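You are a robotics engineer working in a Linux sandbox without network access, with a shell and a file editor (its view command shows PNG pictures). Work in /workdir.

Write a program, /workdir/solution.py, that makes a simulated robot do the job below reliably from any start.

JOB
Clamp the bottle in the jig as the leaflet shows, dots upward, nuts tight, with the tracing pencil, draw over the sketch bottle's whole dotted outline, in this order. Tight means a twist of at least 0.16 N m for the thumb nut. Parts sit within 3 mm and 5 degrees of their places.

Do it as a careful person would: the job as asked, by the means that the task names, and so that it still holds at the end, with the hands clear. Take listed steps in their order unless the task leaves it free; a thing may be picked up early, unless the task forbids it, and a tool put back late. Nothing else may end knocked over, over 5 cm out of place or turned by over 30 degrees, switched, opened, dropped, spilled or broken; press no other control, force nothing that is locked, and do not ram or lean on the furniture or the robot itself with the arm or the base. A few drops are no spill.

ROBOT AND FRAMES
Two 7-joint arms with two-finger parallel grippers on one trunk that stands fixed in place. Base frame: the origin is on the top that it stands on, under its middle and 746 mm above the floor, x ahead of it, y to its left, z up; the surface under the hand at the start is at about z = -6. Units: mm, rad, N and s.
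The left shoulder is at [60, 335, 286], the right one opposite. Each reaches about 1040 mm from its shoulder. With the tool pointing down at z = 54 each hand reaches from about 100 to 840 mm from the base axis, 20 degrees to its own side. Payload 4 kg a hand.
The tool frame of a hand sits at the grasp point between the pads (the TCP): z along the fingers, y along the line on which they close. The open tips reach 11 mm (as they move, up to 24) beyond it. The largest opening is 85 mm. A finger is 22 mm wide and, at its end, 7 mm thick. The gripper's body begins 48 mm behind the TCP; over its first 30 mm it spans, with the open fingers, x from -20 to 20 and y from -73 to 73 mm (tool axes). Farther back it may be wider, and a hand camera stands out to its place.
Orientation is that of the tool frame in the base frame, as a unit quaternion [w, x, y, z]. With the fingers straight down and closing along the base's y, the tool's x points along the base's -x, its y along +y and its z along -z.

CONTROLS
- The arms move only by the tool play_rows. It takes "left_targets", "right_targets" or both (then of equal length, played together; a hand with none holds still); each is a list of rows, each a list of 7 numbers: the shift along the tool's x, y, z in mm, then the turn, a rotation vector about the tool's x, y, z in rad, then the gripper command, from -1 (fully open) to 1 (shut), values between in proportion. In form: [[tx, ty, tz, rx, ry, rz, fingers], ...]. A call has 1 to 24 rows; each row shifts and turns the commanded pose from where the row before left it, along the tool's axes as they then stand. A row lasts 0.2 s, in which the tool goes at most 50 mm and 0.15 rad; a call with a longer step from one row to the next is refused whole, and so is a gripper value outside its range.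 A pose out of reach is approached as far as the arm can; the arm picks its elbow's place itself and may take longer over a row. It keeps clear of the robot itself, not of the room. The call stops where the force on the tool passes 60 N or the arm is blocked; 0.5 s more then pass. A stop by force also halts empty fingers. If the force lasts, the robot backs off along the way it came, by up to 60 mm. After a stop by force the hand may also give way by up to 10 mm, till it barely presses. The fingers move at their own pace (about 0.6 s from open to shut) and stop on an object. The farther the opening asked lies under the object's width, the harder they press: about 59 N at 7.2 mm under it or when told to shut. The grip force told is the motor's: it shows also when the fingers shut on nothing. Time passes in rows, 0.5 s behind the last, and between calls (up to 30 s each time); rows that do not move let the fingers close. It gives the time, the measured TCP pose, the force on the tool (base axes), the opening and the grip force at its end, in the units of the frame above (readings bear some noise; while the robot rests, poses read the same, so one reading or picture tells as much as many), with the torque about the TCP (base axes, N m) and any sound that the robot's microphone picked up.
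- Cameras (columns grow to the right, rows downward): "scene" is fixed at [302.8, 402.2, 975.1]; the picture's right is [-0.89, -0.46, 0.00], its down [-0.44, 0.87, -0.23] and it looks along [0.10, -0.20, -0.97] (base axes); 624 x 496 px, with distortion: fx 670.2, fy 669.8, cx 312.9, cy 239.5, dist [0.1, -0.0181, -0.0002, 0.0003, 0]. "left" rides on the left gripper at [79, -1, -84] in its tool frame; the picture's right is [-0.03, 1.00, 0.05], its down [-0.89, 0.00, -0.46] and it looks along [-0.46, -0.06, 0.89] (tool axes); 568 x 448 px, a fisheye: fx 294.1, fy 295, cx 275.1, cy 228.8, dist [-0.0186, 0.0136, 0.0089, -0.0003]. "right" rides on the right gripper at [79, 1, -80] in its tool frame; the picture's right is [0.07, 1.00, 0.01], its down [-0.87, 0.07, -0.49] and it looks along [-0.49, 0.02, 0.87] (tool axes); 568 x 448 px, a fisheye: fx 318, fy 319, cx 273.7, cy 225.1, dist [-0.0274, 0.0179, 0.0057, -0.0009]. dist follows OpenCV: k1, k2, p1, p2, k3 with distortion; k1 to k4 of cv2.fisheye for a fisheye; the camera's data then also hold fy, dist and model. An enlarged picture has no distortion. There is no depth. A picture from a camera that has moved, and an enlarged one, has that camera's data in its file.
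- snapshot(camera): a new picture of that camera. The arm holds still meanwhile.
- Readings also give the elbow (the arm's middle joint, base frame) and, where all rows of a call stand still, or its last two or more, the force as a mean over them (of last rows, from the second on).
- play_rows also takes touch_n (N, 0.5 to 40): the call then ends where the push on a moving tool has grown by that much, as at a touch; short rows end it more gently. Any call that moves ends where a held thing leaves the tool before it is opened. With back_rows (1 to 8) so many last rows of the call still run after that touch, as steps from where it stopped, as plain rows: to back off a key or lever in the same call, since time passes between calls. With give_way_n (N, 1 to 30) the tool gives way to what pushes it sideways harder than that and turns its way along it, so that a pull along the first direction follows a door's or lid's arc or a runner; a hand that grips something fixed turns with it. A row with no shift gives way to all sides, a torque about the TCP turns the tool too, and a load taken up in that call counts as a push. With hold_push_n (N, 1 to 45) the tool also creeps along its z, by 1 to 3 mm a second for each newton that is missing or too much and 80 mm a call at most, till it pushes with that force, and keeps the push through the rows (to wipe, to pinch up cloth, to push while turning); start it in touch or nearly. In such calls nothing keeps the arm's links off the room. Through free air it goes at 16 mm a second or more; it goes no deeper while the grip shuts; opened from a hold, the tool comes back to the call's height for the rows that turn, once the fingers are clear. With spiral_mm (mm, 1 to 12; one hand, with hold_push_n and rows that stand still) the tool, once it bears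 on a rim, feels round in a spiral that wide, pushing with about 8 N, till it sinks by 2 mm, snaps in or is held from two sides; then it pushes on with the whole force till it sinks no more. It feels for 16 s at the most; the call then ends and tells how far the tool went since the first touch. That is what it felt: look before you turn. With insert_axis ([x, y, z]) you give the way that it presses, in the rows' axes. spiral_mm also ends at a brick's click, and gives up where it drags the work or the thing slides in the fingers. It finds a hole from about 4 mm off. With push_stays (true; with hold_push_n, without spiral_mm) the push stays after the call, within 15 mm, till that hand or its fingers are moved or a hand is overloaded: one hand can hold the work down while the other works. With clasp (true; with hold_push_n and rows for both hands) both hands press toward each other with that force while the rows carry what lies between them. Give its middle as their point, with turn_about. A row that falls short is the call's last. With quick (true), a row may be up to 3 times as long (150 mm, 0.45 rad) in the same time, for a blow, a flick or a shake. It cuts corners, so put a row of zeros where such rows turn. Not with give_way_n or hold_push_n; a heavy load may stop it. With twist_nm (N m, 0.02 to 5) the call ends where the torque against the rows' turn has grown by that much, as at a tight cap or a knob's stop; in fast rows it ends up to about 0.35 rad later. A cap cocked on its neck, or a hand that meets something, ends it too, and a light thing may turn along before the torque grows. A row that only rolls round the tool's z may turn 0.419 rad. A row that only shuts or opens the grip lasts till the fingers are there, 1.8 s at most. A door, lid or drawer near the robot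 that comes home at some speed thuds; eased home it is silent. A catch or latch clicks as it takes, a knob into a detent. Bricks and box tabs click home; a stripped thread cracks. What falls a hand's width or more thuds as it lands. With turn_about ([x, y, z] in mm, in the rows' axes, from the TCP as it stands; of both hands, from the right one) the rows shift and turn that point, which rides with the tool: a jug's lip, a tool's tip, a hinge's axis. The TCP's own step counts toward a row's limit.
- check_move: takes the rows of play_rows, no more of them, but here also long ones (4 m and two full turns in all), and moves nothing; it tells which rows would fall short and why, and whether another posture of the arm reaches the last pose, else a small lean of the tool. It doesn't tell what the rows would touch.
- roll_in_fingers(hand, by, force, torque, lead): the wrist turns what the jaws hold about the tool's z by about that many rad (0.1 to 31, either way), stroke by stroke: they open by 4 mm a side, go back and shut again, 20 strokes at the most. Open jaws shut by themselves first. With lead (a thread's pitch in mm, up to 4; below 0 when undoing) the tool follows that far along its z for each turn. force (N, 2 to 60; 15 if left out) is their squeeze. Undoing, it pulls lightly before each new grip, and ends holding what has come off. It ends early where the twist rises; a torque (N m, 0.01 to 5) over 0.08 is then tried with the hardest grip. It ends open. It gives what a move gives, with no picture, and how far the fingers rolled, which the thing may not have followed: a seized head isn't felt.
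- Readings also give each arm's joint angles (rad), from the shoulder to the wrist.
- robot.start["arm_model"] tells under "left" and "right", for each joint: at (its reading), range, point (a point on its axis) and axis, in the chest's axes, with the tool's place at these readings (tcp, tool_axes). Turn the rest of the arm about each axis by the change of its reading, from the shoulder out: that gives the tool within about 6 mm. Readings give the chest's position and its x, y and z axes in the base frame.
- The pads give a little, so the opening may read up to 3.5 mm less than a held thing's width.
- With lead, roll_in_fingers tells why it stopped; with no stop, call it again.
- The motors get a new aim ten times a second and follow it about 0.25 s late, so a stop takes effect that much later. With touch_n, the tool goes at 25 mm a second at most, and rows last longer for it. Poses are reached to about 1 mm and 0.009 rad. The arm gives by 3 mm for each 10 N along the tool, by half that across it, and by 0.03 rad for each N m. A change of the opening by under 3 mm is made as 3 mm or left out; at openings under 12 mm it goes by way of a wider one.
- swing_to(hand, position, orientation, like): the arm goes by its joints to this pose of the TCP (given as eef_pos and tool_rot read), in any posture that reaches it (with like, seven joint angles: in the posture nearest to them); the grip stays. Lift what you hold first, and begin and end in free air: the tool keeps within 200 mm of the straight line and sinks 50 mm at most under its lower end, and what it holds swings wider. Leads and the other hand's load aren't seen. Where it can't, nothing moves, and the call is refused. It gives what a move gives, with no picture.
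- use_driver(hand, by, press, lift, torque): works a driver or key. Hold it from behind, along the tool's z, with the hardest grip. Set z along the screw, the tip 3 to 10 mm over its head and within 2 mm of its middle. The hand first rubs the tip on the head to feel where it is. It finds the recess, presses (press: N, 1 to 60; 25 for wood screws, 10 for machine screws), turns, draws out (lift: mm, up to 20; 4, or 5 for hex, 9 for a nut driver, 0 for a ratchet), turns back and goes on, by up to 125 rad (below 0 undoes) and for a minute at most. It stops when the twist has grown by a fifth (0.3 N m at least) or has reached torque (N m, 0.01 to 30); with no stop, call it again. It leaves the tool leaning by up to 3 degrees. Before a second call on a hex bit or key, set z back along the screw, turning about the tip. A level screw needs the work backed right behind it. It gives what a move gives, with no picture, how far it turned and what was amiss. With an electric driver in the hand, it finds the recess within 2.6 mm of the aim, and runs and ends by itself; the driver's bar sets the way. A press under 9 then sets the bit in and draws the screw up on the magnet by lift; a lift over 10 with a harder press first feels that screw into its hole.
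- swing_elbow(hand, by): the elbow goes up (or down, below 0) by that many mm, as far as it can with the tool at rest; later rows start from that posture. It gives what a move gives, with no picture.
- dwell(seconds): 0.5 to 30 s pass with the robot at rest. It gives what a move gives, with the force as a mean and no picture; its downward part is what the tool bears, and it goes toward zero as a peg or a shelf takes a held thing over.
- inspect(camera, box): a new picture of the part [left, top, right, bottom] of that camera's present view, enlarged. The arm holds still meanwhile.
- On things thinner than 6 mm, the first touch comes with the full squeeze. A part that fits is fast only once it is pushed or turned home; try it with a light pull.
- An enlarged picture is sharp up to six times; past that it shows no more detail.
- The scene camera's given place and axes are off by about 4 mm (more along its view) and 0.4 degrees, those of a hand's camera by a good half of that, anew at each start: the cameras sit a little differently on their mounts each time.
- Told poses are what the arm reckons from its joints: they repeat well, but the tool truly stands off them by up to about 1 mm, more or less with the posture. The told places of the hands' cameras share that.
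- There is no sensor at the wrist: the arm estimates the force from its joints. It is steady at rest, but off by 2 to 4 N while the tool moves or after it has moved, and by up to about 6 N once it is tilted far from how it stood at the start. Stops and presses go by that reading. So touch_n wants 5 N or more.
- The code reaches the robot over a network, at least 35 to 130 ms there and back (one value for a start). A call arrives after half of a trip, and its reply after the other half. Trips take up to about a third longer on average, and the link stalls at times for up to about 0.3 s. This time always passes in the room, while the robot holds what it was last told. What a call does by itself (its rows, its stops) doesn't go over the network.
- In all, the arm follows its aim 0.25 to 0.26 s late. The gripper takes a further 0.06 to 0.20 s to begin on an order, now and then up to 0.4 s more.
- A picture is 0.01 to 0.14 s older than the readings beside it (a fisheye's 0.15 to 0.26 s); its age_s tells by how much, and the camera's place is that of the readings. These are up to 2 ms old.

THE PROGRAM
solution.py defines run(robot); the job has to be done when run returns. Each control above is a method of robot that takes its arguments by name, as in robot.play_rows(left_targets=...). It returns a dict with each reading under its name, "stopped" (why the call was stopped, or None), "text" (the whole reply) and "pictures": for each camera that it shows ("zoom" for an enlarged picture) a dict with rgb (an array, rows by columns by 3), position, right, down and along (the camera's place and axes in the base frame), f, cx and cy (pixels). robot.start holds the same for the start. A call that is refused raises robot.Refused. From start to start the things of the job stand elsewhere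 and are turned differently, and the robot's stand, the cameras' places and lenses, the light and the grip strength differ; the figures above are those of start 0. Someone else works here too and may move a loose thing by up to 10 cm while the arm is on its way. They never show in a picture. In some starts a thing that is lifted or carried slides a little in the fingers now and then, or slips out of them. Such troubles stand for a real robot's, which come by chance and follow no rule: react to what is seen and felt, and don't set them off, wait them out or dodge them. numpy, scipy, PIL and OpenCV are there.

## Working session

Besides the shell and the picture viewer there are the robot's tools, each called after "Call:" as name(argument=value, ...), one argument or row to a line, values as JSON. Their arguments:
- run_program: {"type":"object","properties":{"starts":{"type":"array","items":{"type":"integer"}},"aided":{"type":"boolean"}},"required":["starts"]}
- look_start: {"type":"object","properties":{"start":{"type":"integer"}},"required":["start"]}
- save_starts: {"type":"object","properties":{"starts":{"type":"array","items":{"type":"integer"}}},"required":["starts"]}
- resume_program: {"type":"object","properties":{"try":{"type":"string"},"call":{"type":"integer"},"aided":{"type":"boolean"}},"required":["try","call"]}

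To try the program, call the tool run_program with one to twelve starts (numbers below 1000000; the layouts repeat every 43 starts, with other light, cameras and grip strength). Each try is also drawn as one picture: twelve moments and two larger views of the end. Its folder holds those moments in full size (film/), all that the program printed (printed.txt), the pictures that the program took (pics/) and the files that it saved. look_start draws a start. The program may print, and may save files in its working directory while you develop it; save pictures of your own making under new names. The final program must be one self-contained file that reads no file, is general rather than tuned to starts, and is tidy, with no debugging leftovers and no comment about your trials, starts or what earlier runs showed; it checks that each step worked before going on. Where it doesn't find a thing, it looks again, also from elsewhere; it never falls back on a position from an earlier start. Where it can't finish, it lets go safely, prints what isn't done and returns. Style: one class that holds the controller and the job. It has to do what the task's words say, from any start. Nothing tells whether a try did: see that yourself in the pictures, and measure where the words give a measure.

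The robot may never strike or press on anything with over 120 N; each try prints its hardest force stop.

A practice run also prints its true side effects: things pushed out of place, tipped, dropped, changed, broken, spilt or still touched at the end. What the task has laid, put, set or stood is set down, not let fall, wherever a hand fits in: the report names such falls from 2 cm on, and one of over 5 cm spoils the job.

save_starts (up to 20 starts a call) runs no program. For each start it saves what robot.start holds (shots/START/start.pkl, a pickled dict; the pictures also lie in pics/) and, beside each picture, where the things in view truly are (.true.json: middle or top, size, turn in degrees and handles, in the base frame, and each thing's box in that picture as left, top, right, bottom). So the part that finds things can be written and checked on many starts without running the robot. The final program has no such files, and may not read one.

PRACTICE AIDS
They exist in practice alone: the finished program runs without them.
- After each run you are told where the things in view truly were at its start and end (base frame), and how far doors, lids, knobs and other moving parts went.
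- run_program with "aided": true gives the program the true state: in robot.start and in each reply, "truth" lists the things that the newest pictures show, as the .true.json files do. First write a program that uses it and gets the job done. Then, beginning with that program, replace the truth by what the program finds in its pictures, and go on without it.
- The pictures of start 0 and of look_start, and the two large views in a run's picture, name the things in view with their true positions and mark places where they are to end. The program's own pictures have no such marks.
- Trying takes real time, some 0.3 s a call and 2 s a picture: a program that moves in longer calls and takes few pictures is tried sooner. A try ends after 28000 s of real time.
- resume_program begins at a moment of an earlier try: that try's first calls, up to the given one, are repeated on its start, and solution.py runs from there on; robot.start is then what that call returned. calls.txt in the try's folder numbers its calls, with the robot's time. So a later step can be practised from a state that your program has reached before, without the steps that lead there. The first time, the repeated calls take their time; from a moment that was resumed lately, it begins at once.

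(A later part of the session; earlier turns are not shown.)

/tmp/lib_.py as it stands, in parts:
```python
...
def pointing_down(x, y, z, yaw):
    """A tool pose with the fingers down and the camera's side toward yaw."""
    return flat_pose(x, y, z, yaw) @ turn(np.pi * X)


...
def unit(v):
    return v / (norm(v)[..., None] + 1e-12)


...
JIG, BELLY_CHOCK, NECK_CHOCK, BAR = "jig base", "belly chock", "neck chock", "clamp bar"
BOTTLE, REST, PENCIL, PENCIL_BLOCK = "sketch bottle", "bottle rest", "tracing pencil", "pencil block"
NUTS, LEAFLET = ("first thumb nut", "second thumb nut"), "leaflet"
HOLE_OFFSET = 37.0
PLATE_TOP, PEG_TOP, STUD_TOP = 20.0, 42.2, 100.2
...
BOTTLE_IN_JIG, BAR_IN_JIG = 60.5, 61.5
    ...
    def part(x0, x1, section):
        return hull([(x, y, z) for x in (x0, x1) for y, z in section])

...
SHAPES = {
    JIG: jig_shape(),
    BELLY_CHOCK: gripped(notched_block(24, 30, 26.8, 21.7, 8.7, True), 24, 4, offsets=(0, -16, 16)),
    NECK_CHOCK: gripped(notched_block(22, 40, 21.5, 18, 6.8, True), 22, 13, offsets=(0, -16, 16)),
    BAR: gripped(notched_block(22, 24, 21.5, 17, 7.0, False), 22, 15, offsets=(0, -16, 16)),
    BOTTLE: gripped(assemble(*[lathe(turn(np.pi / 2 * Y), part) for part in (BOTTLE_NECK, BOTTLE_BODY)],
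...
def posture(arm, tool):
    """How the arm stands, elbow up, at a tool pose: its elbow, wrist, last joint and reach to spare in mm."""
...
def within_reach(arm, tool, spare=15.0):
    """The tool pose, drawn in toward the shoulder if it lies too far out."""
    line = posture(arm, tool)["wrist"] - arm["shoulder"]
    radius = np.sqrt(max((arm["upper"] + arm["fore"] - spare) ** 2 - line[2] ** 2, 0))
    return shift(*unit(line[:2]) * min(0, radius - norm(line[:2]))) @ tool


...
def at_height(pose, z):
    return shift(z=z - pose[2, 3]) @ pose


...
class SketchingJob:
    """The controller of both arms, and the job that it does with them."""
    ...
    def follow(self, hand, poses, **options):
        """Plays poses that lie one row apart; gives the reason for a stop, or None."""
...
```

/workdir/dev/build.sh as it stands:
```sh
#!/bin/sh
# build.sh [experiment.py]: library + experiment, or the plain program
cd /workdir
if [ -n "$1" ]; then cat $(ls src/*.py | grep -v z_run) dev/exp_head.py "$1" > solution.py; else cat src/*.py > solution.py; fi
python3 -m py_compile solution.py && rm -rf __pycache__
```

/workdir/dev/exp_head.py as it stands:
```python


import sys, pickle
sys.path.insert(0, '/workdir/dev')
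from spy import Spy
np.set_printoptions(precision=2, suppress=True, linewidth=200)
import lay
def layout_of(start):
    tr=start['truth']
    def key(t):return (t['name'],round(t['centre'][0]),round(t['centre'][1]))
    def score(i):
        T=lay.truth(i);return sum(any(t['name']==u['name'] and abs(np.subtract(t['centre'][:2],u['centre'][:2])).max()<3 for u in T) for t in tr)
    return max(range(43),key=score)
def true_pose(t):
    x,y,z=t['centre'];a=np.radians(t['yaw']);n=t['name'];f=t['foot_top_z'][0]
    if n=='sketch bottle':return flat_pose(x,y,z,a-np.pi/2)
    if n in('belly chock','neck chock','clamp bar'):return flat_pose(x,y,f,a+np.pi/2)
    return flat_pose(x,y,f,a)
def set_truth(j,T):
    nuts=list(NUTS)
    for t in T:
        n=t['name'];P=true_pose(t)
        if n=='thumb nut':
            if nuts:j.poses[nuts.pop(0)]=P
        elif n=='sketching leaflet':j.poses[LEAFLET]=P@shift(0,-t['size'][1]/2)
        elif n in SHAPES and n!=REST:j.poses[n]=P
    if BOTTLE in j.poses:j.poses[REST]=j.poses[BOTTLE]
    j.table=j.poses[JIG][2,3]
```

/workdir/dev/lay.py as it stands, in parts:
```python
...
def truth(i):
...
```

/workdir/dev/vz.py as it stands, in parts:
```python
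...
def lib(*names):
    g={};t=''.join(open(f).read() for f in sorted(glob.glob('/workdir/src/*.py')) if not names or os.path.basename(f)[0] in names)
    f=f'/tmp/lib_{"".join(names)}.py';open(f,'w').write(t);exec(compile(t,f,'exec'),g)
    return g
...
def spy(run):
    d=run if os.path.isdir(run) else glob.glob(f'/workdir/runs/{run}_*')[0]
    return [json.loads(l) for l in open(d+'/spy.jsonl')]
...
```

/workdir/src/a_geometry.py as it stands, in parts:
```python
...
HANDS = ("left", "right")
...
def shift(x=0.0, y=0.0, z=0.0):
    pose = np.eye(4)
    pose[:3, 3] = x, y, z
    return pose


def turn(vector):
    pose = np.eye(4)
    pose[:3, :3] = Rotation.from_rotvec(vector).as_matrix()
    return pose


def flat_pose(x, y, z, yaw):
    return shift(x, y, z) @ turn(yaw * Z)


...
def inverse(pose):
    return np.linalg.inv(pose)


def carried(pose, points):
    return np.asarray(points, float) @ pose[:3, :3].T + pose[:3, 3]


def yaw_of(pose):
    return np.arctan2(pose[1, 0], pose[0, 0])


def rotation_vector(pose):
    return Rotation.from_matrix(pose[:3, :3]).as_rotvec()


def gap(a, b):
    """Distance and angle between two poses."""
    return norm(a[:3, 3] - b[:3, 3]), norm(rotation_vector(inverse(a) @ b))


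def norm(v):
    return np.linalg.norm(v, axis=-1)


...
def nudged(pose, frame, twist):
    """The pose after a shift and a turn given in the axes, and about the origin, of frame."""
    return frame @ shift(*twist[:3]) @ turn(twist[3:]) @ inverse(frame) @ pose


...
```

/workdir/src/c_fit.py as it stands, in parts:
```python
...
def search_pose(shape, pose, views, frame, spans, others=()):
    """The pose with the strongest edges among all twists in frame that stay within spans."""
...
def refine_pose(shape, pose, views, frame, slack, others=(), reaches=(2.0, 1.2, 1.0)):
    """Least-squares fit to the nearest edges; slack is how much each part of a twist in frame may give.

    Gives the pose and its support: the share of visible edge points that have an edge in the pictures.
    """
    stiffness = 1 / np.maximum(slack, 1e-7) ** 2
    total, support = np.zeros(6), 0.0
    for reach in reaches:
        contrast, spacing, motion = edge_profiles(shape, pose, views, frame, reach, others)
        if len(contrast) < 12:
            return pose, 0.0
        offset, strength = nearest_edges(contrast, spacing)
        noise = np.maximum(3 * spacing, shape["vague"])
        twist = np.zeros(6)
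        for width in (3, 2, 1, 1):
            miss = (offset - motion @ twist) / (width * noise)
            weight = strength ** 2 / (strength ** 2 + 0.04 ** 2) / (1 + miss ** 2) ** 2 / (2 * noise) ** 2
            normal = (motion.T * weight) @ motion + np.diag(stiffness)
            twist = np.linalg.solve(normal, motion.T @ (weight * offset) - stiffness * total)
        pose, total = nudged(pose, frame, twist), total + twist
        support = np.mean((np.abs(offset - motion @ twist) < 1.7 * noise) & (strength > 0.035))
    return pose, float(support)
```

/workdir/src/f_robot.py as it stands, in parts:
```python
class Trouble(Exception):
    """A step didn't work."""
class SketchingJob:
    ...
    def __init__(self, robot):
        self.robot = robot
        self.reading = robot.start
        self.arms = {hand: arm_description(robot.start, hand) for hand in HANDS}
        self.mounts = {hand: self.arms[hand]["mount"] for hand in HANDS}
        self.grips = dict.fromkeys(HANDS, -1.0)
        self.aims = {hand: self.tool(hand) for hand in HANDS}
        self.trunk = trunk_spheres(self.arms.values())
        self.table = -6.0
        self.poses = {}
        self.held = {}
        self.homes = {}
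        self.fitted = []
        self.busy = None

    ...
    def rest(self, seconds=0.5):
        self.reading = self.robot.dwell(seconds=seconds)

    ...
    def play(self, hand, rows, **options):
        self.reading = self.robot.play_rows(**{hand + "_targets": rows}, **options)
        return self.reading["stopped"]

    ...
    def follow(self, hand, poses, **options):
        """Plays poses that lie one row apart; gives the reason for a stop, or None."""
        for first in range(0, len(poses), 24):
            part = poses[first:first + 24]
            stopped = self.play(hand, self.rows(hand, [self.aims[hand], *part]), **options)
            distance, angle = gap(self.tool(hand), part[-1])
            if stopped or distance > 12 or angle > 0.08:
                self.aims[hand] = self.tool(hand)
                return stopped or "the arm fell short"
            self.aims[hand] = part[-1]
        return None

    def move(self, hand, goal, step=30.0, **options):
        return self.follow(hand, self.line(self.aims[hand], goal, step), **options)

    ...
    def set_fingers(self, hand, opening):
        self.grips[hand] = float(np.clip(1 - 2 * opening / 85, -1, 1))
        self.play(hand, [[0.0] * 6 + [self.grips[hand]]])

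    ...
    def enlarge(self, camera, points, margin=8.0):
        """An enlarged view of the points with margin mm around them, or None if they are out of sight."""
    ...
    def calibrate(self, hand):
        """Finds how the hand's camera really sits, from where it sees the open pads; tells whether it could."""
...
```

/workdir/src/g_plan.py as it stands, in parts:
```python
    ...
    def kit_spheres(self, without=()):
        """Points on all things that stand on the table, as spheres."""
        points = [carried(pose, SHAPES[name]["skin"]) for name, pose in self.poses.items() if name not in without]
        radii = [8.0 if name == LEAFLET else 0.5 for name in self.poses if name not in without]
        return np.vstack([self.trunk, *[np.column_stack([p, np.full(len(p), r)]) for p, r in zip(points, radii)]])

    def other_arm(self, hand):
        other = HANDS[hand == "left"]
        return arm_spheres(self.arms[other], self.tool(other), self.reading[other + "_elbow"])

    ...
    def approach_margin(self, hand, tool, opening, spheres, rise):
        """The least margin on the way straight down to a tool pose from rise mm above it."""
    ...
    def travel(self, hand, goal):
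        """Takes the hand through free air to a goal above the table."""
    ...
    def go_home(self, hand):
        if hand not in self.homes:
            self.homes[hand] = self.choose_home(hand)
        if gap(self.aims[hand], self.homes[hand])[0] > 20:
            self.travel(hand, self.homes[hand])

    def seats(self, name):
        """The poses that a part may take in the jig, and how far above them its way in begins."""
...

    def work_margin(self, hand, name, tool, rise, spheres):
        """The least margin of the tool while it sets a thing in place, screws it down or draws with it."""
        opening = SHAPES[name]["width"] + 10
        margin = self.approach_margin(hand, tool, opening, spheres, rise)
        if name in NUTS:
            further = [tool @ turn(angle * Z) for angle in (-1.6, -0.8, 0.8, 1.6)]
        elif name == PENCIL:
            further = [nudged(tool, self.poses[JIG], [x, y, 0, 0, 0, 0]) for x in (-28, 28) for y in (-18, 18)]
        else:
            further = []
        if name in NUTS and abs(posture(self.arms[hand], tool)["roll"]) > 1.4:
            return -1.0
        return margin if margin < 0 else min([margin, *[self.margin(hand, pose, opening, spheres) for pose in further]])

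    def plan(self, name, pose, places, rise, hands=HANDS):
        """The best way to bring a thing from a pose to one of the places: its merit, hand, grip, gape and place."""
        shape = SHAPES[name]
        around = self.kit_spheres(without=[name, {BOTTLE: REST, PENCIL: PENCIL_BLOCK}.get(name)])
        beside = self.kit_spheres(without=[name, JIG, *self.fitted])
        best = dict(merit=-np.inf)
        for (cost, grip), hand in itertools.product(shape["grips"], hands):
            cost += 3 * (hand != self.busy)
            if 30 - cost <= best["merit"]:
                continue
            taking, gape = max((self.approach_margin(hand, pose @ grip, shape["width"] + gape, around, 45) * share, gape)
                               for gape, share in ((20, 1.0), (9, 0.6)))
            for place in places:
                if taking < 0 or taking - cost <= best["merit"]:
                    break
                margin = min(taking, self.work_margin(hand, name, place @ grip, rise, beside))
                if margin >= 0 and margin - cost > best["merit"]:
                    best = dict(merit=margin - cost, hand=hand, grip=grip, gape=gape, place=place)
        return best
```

View /tmp/m.png

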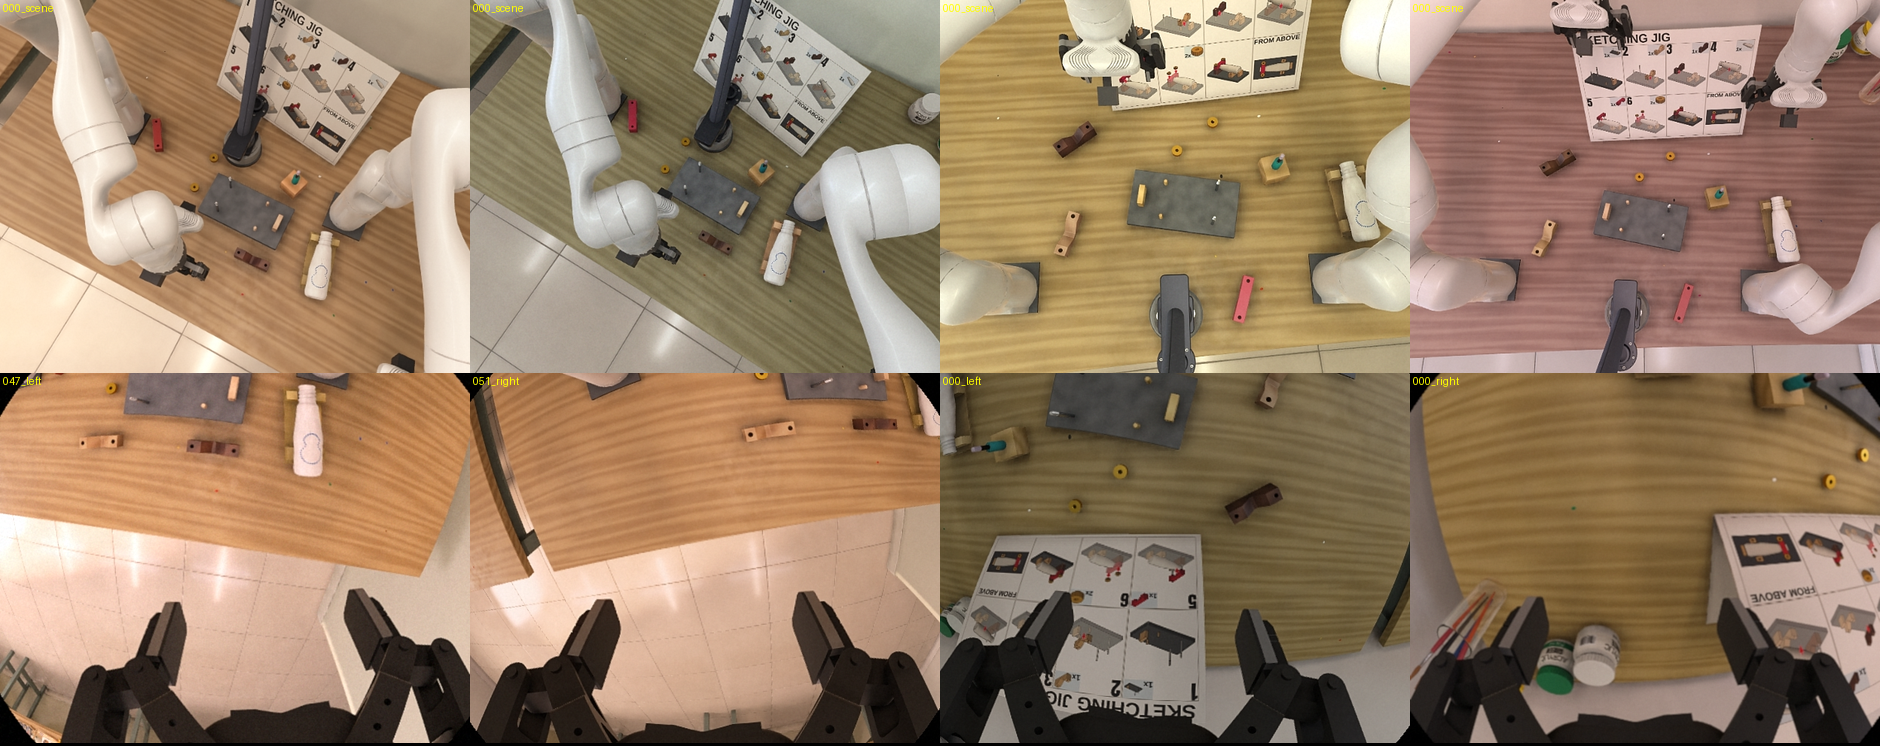

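```bash
cd /workdir
python3 - <<'E'
s=open('/workdir/src/c_fit.py').read()
s=s.replace('''        support = np.mean((np.abs(offset - motion @ twist) < 1.7 * noise) & (strength > 0.035))
''','''        met = (np.abs(offset - motion @ twist) < 1.7 * noise) & (strength > 0.035)
        support = min(np.average(met, weights=motion[:, axis] ** 2 + 1e-6) for axis in (0, 1))
''').replace('''    Gives the pose and its support: the share of visible edge points that have an edge in the pictures.
''','''    Gives the pose and its support: the share of the visible edges that the pictures show, taken
    along the frame's x or y, whichever is less.
''')
open('/workdir/src/c_fit.py','w').write(s)
s=open('/workdir/src/a_geometry.py').read()
s=s.replace('''def rotation_vector(''','''def level(pose):
    """The frame at a pose's place that has its yaw and no tilt."""
    return flat_pose(*pose[:3, 3], yaw_of(pose))


def rotation_vector(''')
open('/workdir/src/a_geometry.py','w').write(s)
s=open('/workdir/src/g_plan.py').read()
a=s.index('    def work_margin');b=s.index('    def plan(')
s=s[:a]+'''    def work_margin(self, hand, name, tool, rise, spheres):
        """The least margin of the tool while it sets a thing in the jig, screws it down or draws with it."""
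        opening, further = SHAPES[name]["width"] + 10, []
        if name in NUTS:
            if tool[2, 2] > -0.999 or abs(posture(self.arms[hand], tool)["roll"]) > 1.4:
                return -1.0
            further = [tool @ turn(angle * Z) for angle in (-1.5, -0.75, 0.75, 1.5)]
        elif name == PENCIL:
            further = [nudged(tool, self.poses[JIG], [x, y, 0, 0, 0, 0]) for x in (-28, 28) for y in (-18, 18)]
        margin = self.approach_margin(hand, tool, opening, spheres, rise)
        return margin if margin < 0 else min([margin, *[self.margin(hand, pose, opening, spheres) for pose in further]])

'''+s[b:]
open('/workdir/src/g_plan.py','w').write(s)
E
cat > src/h_look.py <<'E'

    # ------------------------------------------------------------ close looks

    def bodies(self, without):
        """The solids and poses of the things that may screen another one."""
        poses = dict(self.poses, **{name: self.tool(hand) @ pose for hand, (name, pose) in self.held.items()})
        return [(SHAPES[name]["solids"], pose) for name, pose in poses.items() if name not in (without, REST)]

    def move_record(self, name, pose):
        """Notes a thing's new pose, and that of what rides on it or stands under it."""
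        change = pose @ inverse(self.poses.get(name, pose))
        for other in self.fitted if name == JIG else []:
            self.poses[other] = change @ self.poses[other]
        self.poses[name] = pose

    def sight(self, hand, name, details=(), tilt=0.0):
        """Fits a thing close to where it is thought to be; tells whether it is there."""
        shape, pose, others = SHAPES[name], self.poses[name], self.bodies(name)
        view = self.enlarge(hand, carried(pose, shape["skin"]), 14)
        if view is None:
            return False
        pose = search_pose(shape, pose, [view], level(pose), [11, 11, 0, 0, 0, 4 / max(shape["radius"], 40)], others)
        pose = search_pose(shape, pose, [view], level(pose), [2, 2, 3, 0, 0, 0.01], others)
        pose, support = refine_pose(shape, pose, [view], level(pose), [3, 3, 2, tilt, tilt, 0.05], others)
        self.note("sight", name, round(support, 2), (inverse(self.poses[name]) @ pose)[:3, 3], np.degrees(rotation_vector(inverse(self.poses[name]) @ pose)))
        if support < 0.55:
            return False
        closer = self.enlarge(hand, carried(pose, details)) if len(details) else None
        if closer:
            before = pose
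            pose, support = refine_pose(shape, pose, [closer], pose @ shift(*np.mean(details, 0)),
                                  [0.5, 0.5, 0, 0, 0, 0.002], others, reaches=(1.0, 0.8))
            self.note("  closer", round(support, 2), (inverse(before) @ pose)[:3, 3])
        self.move_record(name, pose)
        return True

    def watch(self, hand, name, details=()):
        """Looks at a thing till it is seen at rest; tells whether it is still about where it was thought to be."""
        first, last = self.poses[name], None
        for _ in range(6):
            self.rest(0.7)
            if not self.sight(hand, name, details if last is not None else ()):
                self.search(name)
                return False
            if last is not None and gap(last, self.poses[name])[0] < 1.0:
                break
            last = self.poses[name]
        return gap(first, self.poses[name])[0] < 14

    def check_hold(self, hand):
        if hand in self.held and self.opening(hand) < SHAPES[self.held[hand][0]]["width"] * 0.35:
            name, in_hand = self.held.pop(hand)
            self.lost[name] = self.tool(hand) @ in_hand
            raise Trouble(f"the {name} slipped out of the fingers")

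    def fit_in_hand(self, hand):
        """Finds how the held thing sits in the fingers."""
        self.check_hold(hand)
        name, expected = self.held[hand]
        shape = SHAPES[name]
        view = self.enlarge(hand, carried(self.tool(hand) @ expected, shape["skin"]), 10)
        tool, fits = view["tool"], []
        for spans in ([1.5, 0, 1.5, 0, 0.02, 0], [10, 0, 10, 0, 0.2, 0]):
            pose = search_pose(shape, tool @ expected, [view], tool, spans)
            fits.append(refine_pose(shape, pose, [view], tool, [2, 1, 2, 0.01, 0.03, 0.01]))
        pose, support = fits[fits[1][1] > fits[0][1] + 0.08]
        self.note("in hand", name, [round(f[1], 2) for f in fits], (inverse(tool) @ pose)[:3, 3] - expected[:3, 3], np.degrees(rotation_vector(inverse(tool) @ pose @ inverse(expected))))
        if support < 0.5:
            raise Trouble(f"the {name} doesn't sit in the fingers as it should")
        self.held[hand] = name, inverse(tool) @ pose
E
cat > src/i_job.py <<'E'

    # ------------------------------------------------------------ taking and setting down

    def use(self, hand):
        """Clears the other hand away before this one sets to work."""
        if self.busy not in (hand, None):
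            self.go_home(self.busy)
        self.busy = hand

    def settle(self, hand, goal):
        """Moves to a goal close by and makes up for what the arm then lacks."""
        self.move(hand, goal, 12)
        for _ in range(3):
            self.rest()
            lack = goal[:3, 3] - self.tool(hand)[:3, 3]
            if norm(lack) < 0.35:
                break
            self.move(hand, shift(*0.8 * lack) @ self.aims[hand])

    def feel(self, hand, goal, force=10.0):
        """Moves slowly toward a goal till something is touched; gives how far above the goal the tool ends."""
        self.move(hand, goal, 4, touch_n=force)
        return self.tool(hand)[2, 3] - goal[2, 3]

    def rise(self, hand, height, step=15.0):
        self.move(hand, shift(z=height) @ self.aims[hand], step)

    def take(self, name, plan):
        """Picks a thing up as planned; tells whether it is in the hand."""
        hand, grip, width = plan["hand"], plan["grip"], SHAPES[name]["width"]
        self.use(hand)
        self.set_fingers(hand, width + plan["gape"])
        planned = self.poses[name]
        self.travel(hand, within_reach(self.arms[hand], shift(z=85) @ planned @ grip))
        if not self.watch(hand, name):
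            return False
        if name in (*NUTS, PENCIL):
            self.poses[name] = self.poses[name] @ turn((yaw_of(planned) - yaw_of(self.poses[name])) * Z)
        goal = self.poses[name] @ grip
        if self.feel(hand, shift(z=45) @ goal) > 3 or self.feel(hand, goal) > 3:
            self.rise(hand, 60)
            raise Trouble(f"something is in the way of the {name}")
        self.settle(hand, goal)
        self.set_fingers(hand, 0)
        self.rest()
        if abs(self.opening(hand) - width) > 3:
            self.set_fingers(hand, width + plan["gape"])
            self.rise(hand, 60)
            return False
        self.held[hand] = name, inverse(self.tool(hand)) @ self.poses.pop(name)
        self.rise(hand, 45, 8)
        self.check_hold(hand)
        return True

    def fetch(self, name):
        """Picks a thing up in a grip that suits its place in the jig; gives the hand, and that place in the jig's frame."""
        for _ in range(6):
            plan = self.plan(name, self.poses[name], *self.seats(name))
            self.note("plan", name, plan["merit"], plan.get("hand"), plan.get("gape"))
            if "hand" not in plan:
                raise Trouble(f"the {name} is out of reach")
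            if self.take(name, plan):
                return plan["hand"], inverse(self.poses[JIG]) @ plan["place"]
        raise Trouble(f"the {name} couldn't be picked up")

    def let_go(self, hand, clear=60.0):
        name, in_hand = self.held.pop(hand)
        self.poses[name] = self.tool(hand) @ in_hand
        self.set_fingers(hand, self.opening(hand) + 10)
        self.rise(hand, clear, 10)

    def holding_at(self, hand, seat):
        """The tool pose that brings the held thing to a pose in the jig's frame."""
        return self.poses[JIG] @ seat @ inverse(self.held[hand][1])

    def bring_over(self, hand, seat, height, details=()):
        """Measures the jig and the held thing, and brings that to the height above the table, over its seat."""
        over = at_height(seat, height)
        for _ in range(3):
            tool = shift(z=70) @ self.holding_at(hand, over)
            spheres = np.vstack([self.kit_spheres(), self.other_arm(hand)])
            lookouts = [within_reach(self.arms[hand], shift(z=max(0, 60 - height)) @ tool @ shift(y=y)) for y in (-35, 35)]
            self.travel(hand, max(lookouts, key=lambda pose: self.margin(hand, pose, self.opening(hand), spheres)))
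            if self.watch(hand, JIG, details):
                break
        else:
            raise Trouble("the jig base isn't at rest")
        self.fit_in_hand(hand)
        above = self.holding_at(hand, over)
        self.move(hand, within_reach(self.arms[hand], at_height(above, self.aims[hand][2, 3] - 10)), 20)
        self.feel(hand, shift(z=8) @ above)
        self.fit_in_hand(hand)
        self.settle(hand, self.holding_at(hand, over))

    # ------------------------------------------------------------ building the jig

    def mount(self, name):
        """Sets a chock, the bottle or the clamp bar in its place."""
        hand, seat = self.fetch(name)
        entry = {BELLY_CHOCK: PEG_TOP, BOTTLE: BOTTLE_IN_JIG + 22}.get(name, STUD_TOP)
        pins = [(seat[0, 3], y, z) for y in (-HOLE_OFFSET, HOLE_OFFSET) for z in (entry - 20, entry)]
        self.bring_over(hand, seat, entry + 4, () if name == BOTTLE else pins)
        left = self.feel(hand, shift(z=-3) @ self.holding_at(hand, seat), 12) - 3
        self.rest()
        self.note("left", left, (inverse(self.poses[JIG]) @ self.tool(hand) @ self.held[hand][1])[:3, 3])
        if left > 4:
            raise Trouble("stuck")
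        self.let_go(hand, 85)
        self.rest()
        self.poses[name] = self.poses[JIG] @ seat
        self.sight(hand, name, tilt=0.03)
        self.fitted.append(name)
E
cat > dev/x_job.py <<'E'
class Aided(SketchingJob):
    def note(s,*a):s.robot.note(*a)
    def search(s,name):
        s.rest(2);s.robot.snapshot(camera='scene');T=list(s.robot.truth);s.robot.snapshot(camera=s.busy);T+=s.robot.truth
        c=[true_pose(t) for t in T if t['name'] in name];s.note('search',name,len(c))
        s.move_record(name,min(c,key=lambda P:norm(P[:3,3]-s.poses[name][:3,3])))
def run(robot):
    robot=Spy(robot);j=Aided(robot);N=robot.note
    set_truth(j,lay.truth(layout_of(robot.start)))
    for h in HANDS:j.calibrate(h)
    for h in HANDS:j.go_home(h)
    for n in(BELLY_CHOCK,NECK_CHOCK,BOTTLE,BAR):j.mount(n)
    h,seat=j.fetch(NUTS[0])
    j.bring_over(h,seat,STUD_TOP+4,[(*seat[:2,3],z) for z in(STUD_TOP-12,STUD_TOP)])
    j.rest();N('saved');pickle.dump({k:v for k,v in vars(j).items() if k not in('robot',)}|{'start':robot.start,'x':(h,seat)},open('state.pkl','wb'))
    rel=lambda:(inverse(j.poses[JIG])@j.tool(h)@j.held[h][1])[:3,3]
    j.feel(h,j.holding_at(h,at_height(seat,STUD_TOP-8)),6);j.rest();N('touch',rel())
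    for k in range(3):
        j.reading=robot.roll_in_fingers(hand=h,by=6.,lead=1.,force=15,torque=.2);N(rel(),j.reading['text'][-300:])
        j.enlarge(h,carried(j.tool(h)@j.held[h][1],SHAPES[NUTS[0]]['skin']),15)
E
sed -i 's/        self.busy = None/        self.lost = {}\n        self.busy = None/' src/f_robot.py; dev/build.sh dev/x_job.py
```

```text
(no output)
```

Call:
run_program(
  starts=[8],
  aided=true,
)

```text
start 8: the program crashed; ended at 123 s after 93 calls; force stops 0; side effects: jig chock neck is still touched; picture: runs/016_start8/film.png
truly, at the start (base frame, mm): jig base middle [379.0, -269.0, 48.0], turned -133.0 degrees; belly chock middle [226.0, -205.0, 13.0], turned -78.0 degrees; neck chock middle [392.0, -477.0, 18.0], turned -49.0 degrees; sketch bottle middle [504.0, -538.0, 36.0], turned -22.0 degrees; clamp bar middle [168.0, -77.0, 10.0], turned 95.0 degrees; thumb nut middle [260.0, -106.0, 5.0], turned -91.0 degrees; thumb nut middle [300.0, 138.0, 5.0], turned -96.0 degrees; tracing pencil middle [507.0, -354.0, 66.0], turned -38.0 degrees; bottle rest middle [507.0, -529.0, 15.0], turned -112.0 degrees; pencil block middle [507.0, -354.0, 21.0], turned -62.0 degrees; sketching leaflet middle [575.0, -5.0, 137.0], turned -43.0 degrees
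truly, at the end (base frame, mm): jig base middle [381.0, -272.0, 48.0], turned -133.0 degrees; belly chock middle [351.0, -304.0, 33.0], turned -133.0 degrees; neck chock middle [424.0, -224.0, 97.0], turned -132.0 degrees; sketch bottle middle [504.0, -538.0, 36.0], turned -22.0 degrees; clamp bar middle [168.0, -77.0, 10.0], turned 95.0 degrees; thumb nut middle [260.0, -106.0, 5.0], turned -91.0 degrees; thumb nut middle [300.0, 138.0, 5.0], turned -96.0 degrees; tracing pencil middle [507.0, -354.0, 66.0], turned -38.0 degrees; pencil block middle [507.0, -354.0, 21.0], turned -62.0 degrees; sketching leaflet middle [575.0, -5.0, 137.0], turned -43.0 degrees; bottle rest middle [507.0, -529.0, 15.0], turned -112.0 degrees
Traceback (most recent call last):
  File "solution.py", line 1086, in run
    for n in(BELLY_CHOCK,NECK_CHOCK,BOTTLE,BAR):j.mount(n)
                                                ~~~~~~~^^^
  File "solution.py", line 1041, in mount
    raise Trouble("stuck")
<run_path>.Trouble: stuck
```

```bash
cd /workdir; python3 dev/show.py 016 -n | cut -c1-200; python3 dev/show.py 016 84 93 -t -q| cut -c1-330;  python3 dev/show.py 016 41 51 -t -q| cut -c1-330
```

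```text
9 # plan belly chock 24.605153851214936 left 20
14 # sight belly chock 0.99 [-0.35  0.44 -0.73] [ 0.  -0.   0.1]
16 # sight belly chock 0.99 [ 0.   -0.06  0.24] [-0. -0.  0.]
31 # sight jig base 0.8 [-0.27  0.67 -0.43] [0.   0.   0.12]
33 # sight jig base 0.76 [-0.03 -0.04  0.06] [ 0.    0.   -0.01]
34 #   closer 0.8 [ 0.2  -0.04  0.  ]
35 # in hand belly chock [0.91, 0.91] [-0.59  0.02 -0.26] [ 0.13 -0.17  0.17]
38 # in hand belly chock [0.88, 0.88] [ 0.05  0.03 -0.06] [ 0. -0.  0.]
47 # left 0.08637382922293568 [45.13  1.34 20.09]
51 # sight belly chock 1.0 [ 1.61 -0.85  0.07] [ 0.16 -0.19 -0.43]
51 # plan neck chock 27.0 right 20
59 # sight neck chock 0.95 [-0.62 -0.58 -1.29] [-0.   -0.    0.26]
61 # sight neck chock 0.97 [-0.1   0.04 -0.07] [-0.   -0.   -0.03]
77 # sight jig base 0.68 [ 2.09  1.75 -0.59] [ 0.   -0.    0.45]
79 # sight jig base 0.69 [ 0.04 -0.01 -0.06] [ 0.   -0.    0.03]
80 #   closer 0.97 [-0.25  0.29  0.  ]
81 # in hand neck chock [0.89, 0.89] [-0.65 -0.36 -0.54] [-0.16 -0.43 -0.  ]
84 # in hand neck chock [0.91, 0.91] [ 0.14 -0.03 -0.13] [ 0.01  0.06 -0.01]
93 # left 59.80931892725346 [-65.72  -0.04  80.11]
84 # in hand neck chock [0.91, 0.91] [ 0.14 -0.03 -0.13] [ 0.01  0.06 -0.01]
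85 play_r r  t113.5 [423.8,-225.7,138.5] F[-0.4,0.2,1.8] o22.1/70 T[0.11,-0.04,-0.11] [0.001,0.933,-0.360,0.001]
86 dwell r seconds=0.5 t114.7 [423.7,-225.7,138.4] F[-0.3,0.1,1.7] o22.1/71 T[0.13,-0.03,-0.10] [0.001,0.933,-0.360,0.002]
87 play_r r  t115.5 [423.7,-225.7,138.4] F[-0.4,0.0,1.7] o22.1/71 T[0.14,-0.04,-0.10] [0.001,0.933,-0.360,0.002]
88 dwell r seconds=0.5 t116.6 [423.7,-225.7,138.4] F[-0.4,0.2,1.6] o22.1/71 T[0.11,-0.04,-0.10] [0.001,0.933,-0.360,0.002]
89 play_r r  t117.4 [424.6,-224.2,138.4] F[0.4,-0.1,0.0] o22.1/71 T[0.15,0.07,-0.07] [0.001,0.933,-0.360,0.002]
90 dwell r seconds=0.5 t118.5 [424.7,-224.3,138.5] F[0.3,0.1,-0.1] o22.1/70 T[0.13,0.07,-0.06] [0.001,0.933,-0.360,0.002]
91 play_r r  t119.4 [424.7,-224.3,138.5] F[0.5,0.0,-0.1] o22.1/70 T[0.14,0.08,-0.07] [0.001,0.933,-0.360,0.002]
92 play_r r touch_n=12 t121.8 [425.4,-224.6,114.1] F[0.4,-0.2,1.2] o22.1/70 T[-0.05,-0.03,-0.04] [0.001,0.933,-0.360,0.002] STOP:stopped in row 9 (right hand): the force on the tool changed by as much as was asked; the commanded pose now lies on the row's line, as far along as the tool got {'stopped in row 9 (right hand)': "the 
93 dwell r seconds=0.5 t122.9 [424.7,-224.5,114.4] F[2.8,-0.3,0.9] o22.1/70 T[0.05,0.10,-0.11] [0.000,0.933,-0.361,0.003]
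93 # left 59.80931892725346 [-65.72  -0.04  80.11]
41 play_r l  t54.4 [350.5,-302.0,71.2] F[-0.1,1.8,-0.8] o24.1/71 T[-0.26,-0.08,-0.07] [0.002,0.930,-0.368,0.002]
42 dwell l seconds=0.5 t55.5 [350.4,-302.1,70.9] F[-0.2,1.7,-0.9] o24.1/71 T[-0.27,-0.08,-0.07] [0.002,0.930,-0.368,0.002]
43 play_r l  t56.4 [350.4,-302.1,71.0] F[-0.2,1.8,-0.9] o24.1/70 T[-0.27,-0.08,-0.07] [0.002,0.930,-0.368,0.002]
44 dwell l seconds=0.5 t57.5 [350.4,-302.1,71.0] F[-0.2,1.7,-1.0] o24.1/71 T[-0.25,-0.06,-0.08] [0.002,0.930,-0.368,0.002]
45 play_r l  t58.3 [350.9,-303.0,72.1] F[1.2,-0.3,-0.6] o24.1/71 T[-0.01,0.06,-0.09] [0.002,0.930,-0.368,0.002]
46 play_r l touch_n=12 t60.5 [350.6,-304.1,45.5] F[0.7,0.8,4.0] o24.1/70 T[0.13,0.12,0.20] [0.002,0.930,-0.368,0.001]
47 dwell l seconds=0.5 t61.6 [350.6,-304.2,45.5] F[0.1,1.3,3.9] o24.1/71 T[-0.04,-0.16,0.18] [0.002,0.930,-0.367,0.001]
47 # left 0.08637382922293568 [45.13  1.34 20.09]
48 play_r l  t63.1 [350.3,-303.9,45.2] F[0.0,1.0,0.8] o34.0/0 T[-0.07,-0.02,0.08] [0.001,0.930,-0.368,0.001]
49 play_r l  t65.5 [350.0,-303.3,125.4] F[-0.1,0.3,-0.4] o34.0/0 T[-0.02,-0.09,0.03] [0.002,0.930,-0.368,0.002]
50 dwell l seconds=0.5 t66.6 [349.9,-303.3,125.7] F[-0.4,0.4,-0.1] o34.0/0 T[-0.02,-0.09,-0.01] [0.001,0.930,-0.368,0.001]
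51 # sight belly chock 1.0 [ 1.61 -0.85  0.07] [ 0.16 -0.19 -0.43]
51 # plan neck chock 27.0 right 20
```

```bash
cd /workdir; cat > dev/x_settle.py <<'E'
def run(robot):
    robot=Spy(robot);j=SketchingJob(robot);N=robot.note;rng=np.random.default_rng(0)
    set_truth(j,lay.truth(layout_of(robot.start)))
    j.go_home('right');h='left'
    for xy in((350,-302),(250,60)):
        G=pointing_down(*xy,170,-.75);j.travel(h,G)
        def err():return (j.tool(h)[:3,3]-G[:3,3]).round(1)
        for mode in('2.5/12','5/12','5/1','15/12','dither','dither2'):
            E=[];E2=[]
            for k in range(7):
                d=unit(rng.normal(size=3))
                if '/' in mode:
                    r,st=map(float,mode.split('/'));j.move(h,shift(*d*r)@G);j.move(h,G,st)
                else:
                    j.move(h,shift(*d*5)@G);n=12 if mode=='dither' else 22
                    j.follow(h,[shift(*(2.0*(1-i/n)*np.array([np.cos(i*1.5),np.sin(i*1.5),np.cos(i*1.5+.8)*.7])))@G for i in range(n+1)])
                E.append(err());j.rest(1.);E2.append(err())
            N(xy,mode,'mean',np.mean(E,0),'sd',np.std(E,0),'after rest',np.mean(E2,0),np.std(E2,0),'max',np.abs(E2).max(0))
E
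dev/build.sh dev/x_settle.py
```

```text
(no output)
```

Call:
run_program(
  starts=[8],
  aided=true,
)

```text
start 8: the program ran to its end; ended at 402 s after 258 calls; force stops 0; side effects: none; picture: runs/017_start8/film.png
truly, at the start (base frame, mm): jig base middle [379.0, -269.0, 48.0], turned -133.0 degrees; belly chock middle [226.0, -205.0, 13.0], turned -78.0 degrees; neck chock middle [392.0, -477.0, 18.0], turned -49.0 degrees; sketch bottle middle [504.0, -538.0, 36.0], turned -22.0 degrees; clamp bar middle [168.0, -77.0, 10.0], turned 95.0 degrees; thumb nut middle [260.0, -106.0, 5.0], turned -91.0 degrees; thumb nut middle [300.0, 138.0, 5.0], turned -96.0 degrees; tracing pencil middle [507.0, -354.0, 66.0], turned -38.0 degrees; bottle rest middle [507.0, -529.0, 15.0], turned -112.0 degrees; pencil block middle [507.0, -354.0, 21.0], turned -62.0 degrees; sketching leaflet middle [575.0, -5.0, 137.0], turned -43.0 degrees
truly, at the end (base frame, mm): jig base middle [379.0, -269.0, 48.0], turned -133.0 degrees; belly chock middle [226.0, -205.0, 13.0], turned -78.0 degrees; neck chock middle [392.0, -477.0, 18.0], turned -49.0 degrees; sketch bottle middle [504.0, -538.0, 36.0], turned -22.0 degrees; clamp bar middle [168.0, -77.0, 10.0], turned 95.0 degrees; thumb nut middle [260.0, -106.0, 5.0], turned -91.0 degrees; thumb nut middle [300.0, 138.0, 5.0], turned -96.0 degrees; tracing pencil middle [507.0, -354.0, 66.0], turned -38.0 degrees; sketching leaflet middle [575.0, -5.0, 137.0], turned -43.0 degrees
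```

```bash
cd /workdir; python3 dev/show.py 017 -n | cut -c1-200
```

```text
26 # (350, -302) 2.5/12 mean [-0.07 -0.09 -0.03] sd [0.18 0.16 0.4 ] after rest [-0.03  0.09 -0.26] [0.21 0.1  0.23] max [0.4 0.2 0.6]
47 # (350, -302) 5/12 mean [ 0.   -0.07 -0.06] sd [0.2  0.38 0.25] after rest [-0.11 -0.06 -0.13] [0.28 0.33 0.1 ] max [0.5 0.4 0.2]
68 # (350, -302) 5/1 mean [ 0.04  0.33 -0.63] sd [0.35 0.25 0.26] after rest [ 0.07  0.36 -0.54] [0.41 0.23 0.2 ] max [0.8 0.7 0.8]
89 # (350, -302) 15/12 mean [-0.19  0.11 -0.81] sd [0.32 0.24 0.38] after rest [-0.23  0.19 -0.63] [0.22 0.22 0.14] max [0.6 0.5 0.8]
110 # (350, -302) dither mean [-0.09  0.16 -1.21] sd [0.25 0.28 0.33] after rest [-0.11  0.16 -1.2 ] [0.25 0.28 0.38] max [0.4 0.7 1.6]
131 # (350, -302) dither2 mean [-0.4   0.73 -2.23] sd [0.39 0.29 0.35] after rest [-0.43  0.73 -2.2 ] [0.39 0.29 0.35] max [0.9 1.  2.9]
153 # (250, 60) 2.5/12 mean [-0.31  1.03 -2.79] sd [0.16 0.15 0.11] after rest [-0.29  1.04 -2.81] [0.18 0.18 0.08] max [0.7 1.3 2.9]
174 # (250, 60) 5/12 mean [-0.54  1.04 -2.93] sd [0.18 0.15 0.17] after rest [-0.54  1.04 -2.97] [0.23 0.13 0.19] max [0.9 1.2 3.2]
195 # (250, 60) 5/1 mean [-0.29  0.9  -2.97] sd [0.4  0.43 0.38] after rest [-0.26  0.89 -2.97] [0.36 0.46 0.36] max [0.8 1.7 3.6]
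216 # (250, 60) 15/12 mean [-0.24  0.63 -2.54] sd [0.37 0.36 0.25] after rest [-0.27  0.53 -2.64] [0.32 0.37 0.25] max [0.9 1.  3.1]
237 # (250, 60) dither mean [-0.27  0.7  -3.04] sd [0.35 0.37 0.47] after rest [-0.24  0.7  -3.04] [0.31 0.37 0.44] max [0.7 1.3 3.7]
258 # (250, 60) dither2 mean [-0.71  1.37 -3.94] sd [0.42 0.18 0.33] after rest [-0.71  1.37 -3.93] [0.39 0.18 0.31] max [1.5 1.6 4.4]
```

```bash
cd /workdir; cat > dev/track.py <<'E'
import sys;sys.path.insert(0,'/workdir/dev')
from vz import *
G=lib('a');globals().update(G);np.set_printoptions(precision=1,suppress=True,floatmode='fixed',sign=' ')
h=sys.argv[2];lo,hi=int(sys.argv[3]),int(sys.argv[4]);aim=None
for e in spy(sys.argv[1]):
    r=e.get('r',{})
    if h+'_eef_pos' not in r or e['call'] in('inspect','snapshot'):continue
    T=shift(*r[h+'_eef_pos']);T[:3,:3]=Rotation.from_quat(np.roll(r[h+'_tool_rot'],-1)).as_matrix()
    if aim is None or e['n']<lo:aim=T;continue
    a0=aim
    for row in e['kw'].get(h+'_targets',[]):aim=aim@shift(*row[:3])@turn(np.array(row[3:6]))
    if e['n']<=hi:print(e['n'],e['call'][:5],aim[:3,3]-a0[:3,3],'err',T[:3,3]-aim[:3,3],'F',np.array(r[h+'_wrist_force']),'rot',1000*rotation_vector(T@inverse(aim)))
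E
python3 dev/track.py 017 left 100 142
```

```text
100 play_ [ 2.9 -1.0 -4.0] err [ 0.0 -0.6 -0.5] F [-0.3 -0.7 -2.6] rot [-0.0  0.0  0.0]
101 dwell [ 0.0  0.0  0.0] err [-0.1 -0.6 -0.3] F [-0.3 -0.7 -2.6] rot [-0.0  0.0  0.0]
102 play_ [ 0.6 -2.0 -4.5] err [ 0.3 -0.2 -0.6] F [ 0.2  0.9  0.8] rot [-0.0  0.0  0.0]
103 play_ [-0.6  2.0  4.5] err [-0.6 -0.6 -0.0] F [ 0.2  0.2  0.7] rot [-0.0  0.0  0.0]
104 dwell [ 0.0  0.0  0.0] err [-0.6 -0.6  0.1] F [ 0.2  0.3  0.7] rot [-0.0  0.0  0.0]
105 play_ [-3.9  1.4  2.8] err [-0.3  0.3 -0.1] F [ 1.0  0.2  0.5] rot [-0.0  0.0  0.0]
106 play_ [ 3.9 -1.4 -2.8] err [-0.5 -0.1 -0.5] F [-0.3  0.2 -0.4] rot [-0.0  0.0  0.0]
107 dwell [ 0.0  0.0  0.0] err [-0.5 -0.1 -0.5] F [-0.3  0.2 -0.4] rot [-0.0  0.0  0.0]
108 play_ [-0.6 -3.8  3.1] err [ 0.5  0.8 -0.5] F [ 1.3  0.5  0.2] rot [-0.0  0.0  0.0]
109 play_ [ 0.6  3.8 -3.1] err [ 0.1  0.2 -0.3] F [ 0.8  0.3 -0.4] rot [-0.0  0.0  0.0]
110 dwell [ 0.0  0.0  0.0] err [ 0.1  0.2 -0.4] F [ 0.8  0.4 -0.5] rot [-0.0  0.0  0.0]
111 play_ [-4.0 -2.2  2.0] err [ 0.1 -0.2 -0.5] F [ 0.4  0.6 -0.5] rot [-0.7 -1.9  0.0]
112 play_ [ 4.0  2.2 -2.0] err [ 0.1 -0.1 -0.6] F [ 1.3 -0.1 -0.6] rot [-0.0  0.0  0.0]
113 dwell [ 0.0  0.0  0.0] err [ 0.1 -0.1 -0.6] F [ 1.3 -0.2 -0.6] rot [-0.0  0.0  0.0]
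114 play_ [-4.8  0.8 -1.2] err [-0.5  0.1 -0.9] F [ 1.4 -0.2 -1.0] rot [-0.0  0.0  0.0]
115 play_ [ 4.8 -0.8  1.2] err [-0.3 -0.3 -1.0] F [ 0.1  1.2 -1.2] rot [-0.0  0.0  0.0]
116 dwell [ 0.0  0.0  0.0] err [-0.4 -0.3 -0.9] F [ 0.1  1.3 -1.2] rot [-0.0  0.0  0.0]
117 play_ [ 2.3 -1.6  4.2] err [-0.5 -0.1 -0.9] F [ 0.1 -0.5 -0.7] rot [-0.0  0.0  0.0]
118 play_ [-2.3  1.6 -4.2] err [-0.4  0.4 -1.2] F [ 0.0  0.6  0.0] rot [-0.0  0.0  0.0]
119 dwell [ 0.0  0.0  0.0] err [-0.4  0.4 -1.1] F [ 0.0  0.6  0.1] rot [-0.0  0.0  0.0]
120 play_ [ 2.0 -2.2  4.1] err [-0.2  0.2 -1.3] F [-0.3  0.6  0.0] rot [-0.0  0.0  0.0]
121 play_ [-2.0  2.2 -4.1] err [-1.0  0.5 -0.9] F [ 1.3 -0.1  0.0] rot [-0.0  0.0  0.0]
122 dwell [ 0.0  0.0  0.0] err [-1.0  0.5 -0.9] F [ 1.2  0.0  0.0] rot [-0.0  0.0  0.0]
123 play_ [ 2.2  2.6  3.6] err [-0.0 -0.1 -0.5] F [ 0.9  1.5 -0.6] rot [-2.6 -1.1  0.0]
124 play_ [-2.2 -2.6 -3.6] err [-0.8  0.4 -1.1] F [ 0.5  1.4 -0.4] rot [-0.0  0.0  0.0]
125 dwell [ 0.0  0.0  0.0] err [-0.8  0.4 -1.1] F [ 0.5  1.4 -0.3] rot [-0.0  0.0  0.0]
126 play_ [ 3.4  3.6  0.3] err [-0.7  0.5 -1.7] F [-1.0  0.1  0.1] rot [-0.0  0.0  0.0]
127 play_ [-3.4 -3.6 -0.3] err [-1.1  0.5 -1.3] F [-0.3 -0.2  0.2] rot [-0.0  0.0  0.0]
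128 dwell [ 0.0  0.0  0.0] err [-1.1  0.5 -1.3] F [-0.3 -0.1  0.2] rot [-0.0  0.0  0.0]
129 play_ [-4.4 -0.4 -2.4] err [-1.0  0.6 -1.0] F [ 1.2  0.7  0.1] rot [-0.0  0.0  0.0]
130 play_ [ 4.4  0.4  2.4] err [-0.7  0.2 -1.8] F [-0.2  0.5  0.0] rot [-0.0  0.0  0.0]
131 dwell [ 0.0  0.0  0.0] err [-0.8  0.2 -1.8] F [-0.1  0.4  0.0] rot [-0.0  0.0  0.0]
132 play_ [-100.0  362.0   -1.1] err [-0.8  1.0 -0.6] F [ 0.8  0.4 -0.4] rot [ 0.7  1.9 -0.0]
133 play_ [-2.3  0.4 -0.9] err [-0.4  0.7 -0.6] F [ 1.1  1.3 -1.1] rot [ 2.6  1.1 -1.9]
134 play_ [ 2.3 -0.4  0.9] err [-0.8  0.8 -0.6] F [ 1.0  0.2 -0.6] rot [ 2.6  1.1 -1.9]
135 dwell [ 0.0  0.0  0.0] err [-0.8  0.8 -0.7] F [ 1.1  0.2 -0.5] rot [ 2.6  1.1 -1.9]
136 play_ [-1.7 -1.7  0.5] err [-1.0  0.2 -1.0] F [ 0.9  0.8  0.5] rot [ 2.6  1.1 -1.9]
137 play_ [ 1.7  1.7 -0.5] err [-0.4  0.5 -0.6] F [-0.2 -0.7  0.1] rot [ 2.6  1.1 -1.9]
138 dwell [ 0.0  0.0  0.0] err [-0.4  0.5 -0.6] F [-0.2 -0.7  0.2] rot [ 2.6  1.1 -1.9]
139 play_ [ 0.7  2.4 -0.0] err [-0.5  0.7 -0.6] F [ 1.1  0.2 -0.6] rot [ 2.6  1.1 -1.9]
140 play_ [-0.7 -2.4  0.0] err [-0.4  0.6 -0.8] F [-0.8 -0.1 -1.3] rot [ 2.6  1.1 -1.9]
141 dwell [ 0.0  0.0  0.0] err [-0.3  0.7 -0.8] F [-0.9  0.1 -1.3] rot [ 2.6  1.1 -1.9]
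142 play_ [ 1.2  1.7  1.4] err [-0.5  1.0 -1.0] F [ 0.6  1.7  0.0] rot [ 2.6  1.1 -1.9]
```

```bash
cd /workdir
python3 - <<'E'
s=open('src/f_robot.py').read()
s=s.replace('''            self.aims[hand] = part[-1]
''','''            self.aims[hand] = shift(*0.4 * (self.tool(hand) - part[-1])[:3, 3]) @ part[-1]
''')
open('src/f_robot.py','w').write(s)
s=open('src/i_job.py').read()
a=s.index('    def settle');b=s.index('    def feel')
s=s[:a]+'''    def settle(self, hand, goal, within=0.3):
        """Moves to a goal close by. The joints stick in very small moves, so it backs off before each correction."""
        for _ in range(5):
            self.move(hand, goal, 12)
            self.rest()
            if norm((goal - self.tool(hand))[:3, 3] * [1, 1, 0.4]) < within:
                return
            self.move(hand, shift(1.2, 1.2, 2) @ goal)
        self.move(hand, goal)

    def wriggle(self, hand, width, force=8.0):
        """Presses the held thing down in a small spiral till it slips on."""
        self.play(hand, [[0.0] * 6 + [self.grips[hand]]] * 2, hold_push_n=force, spiral_mm=width,
                  insert_axis=[float(v) for v in -self.tool(hand)[2, :3]])
        self.aims[hand] = self.tool(hand)

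'''+s[b:]
s=s.replace("self.settle(hand, goal)\n        self.set_fingers(hand, 0)","self.settle(hand, goal, 0.35 if name in NUTS else 0.8)\n        self.set_fingers(hand, 0)")
s=s.replace('''        left = self.feel(hand, shift(z=-3) @ self.holding_at(hand, seat), 12) - 3
''','''        left = self.feel(hand, shift(z=-3) @ self.holding_at(hand, seat), 8) - 3
        if left > 4:
            self.wriggle(hand, 1.5)
            left = (self.tool(hand) - self.holding_at(hand, seat))[2, 3]
''')
open('src/i_job.py','w').write(s)
E
dev/build.sh dev/x_job.py
```

```text
(no output)
```

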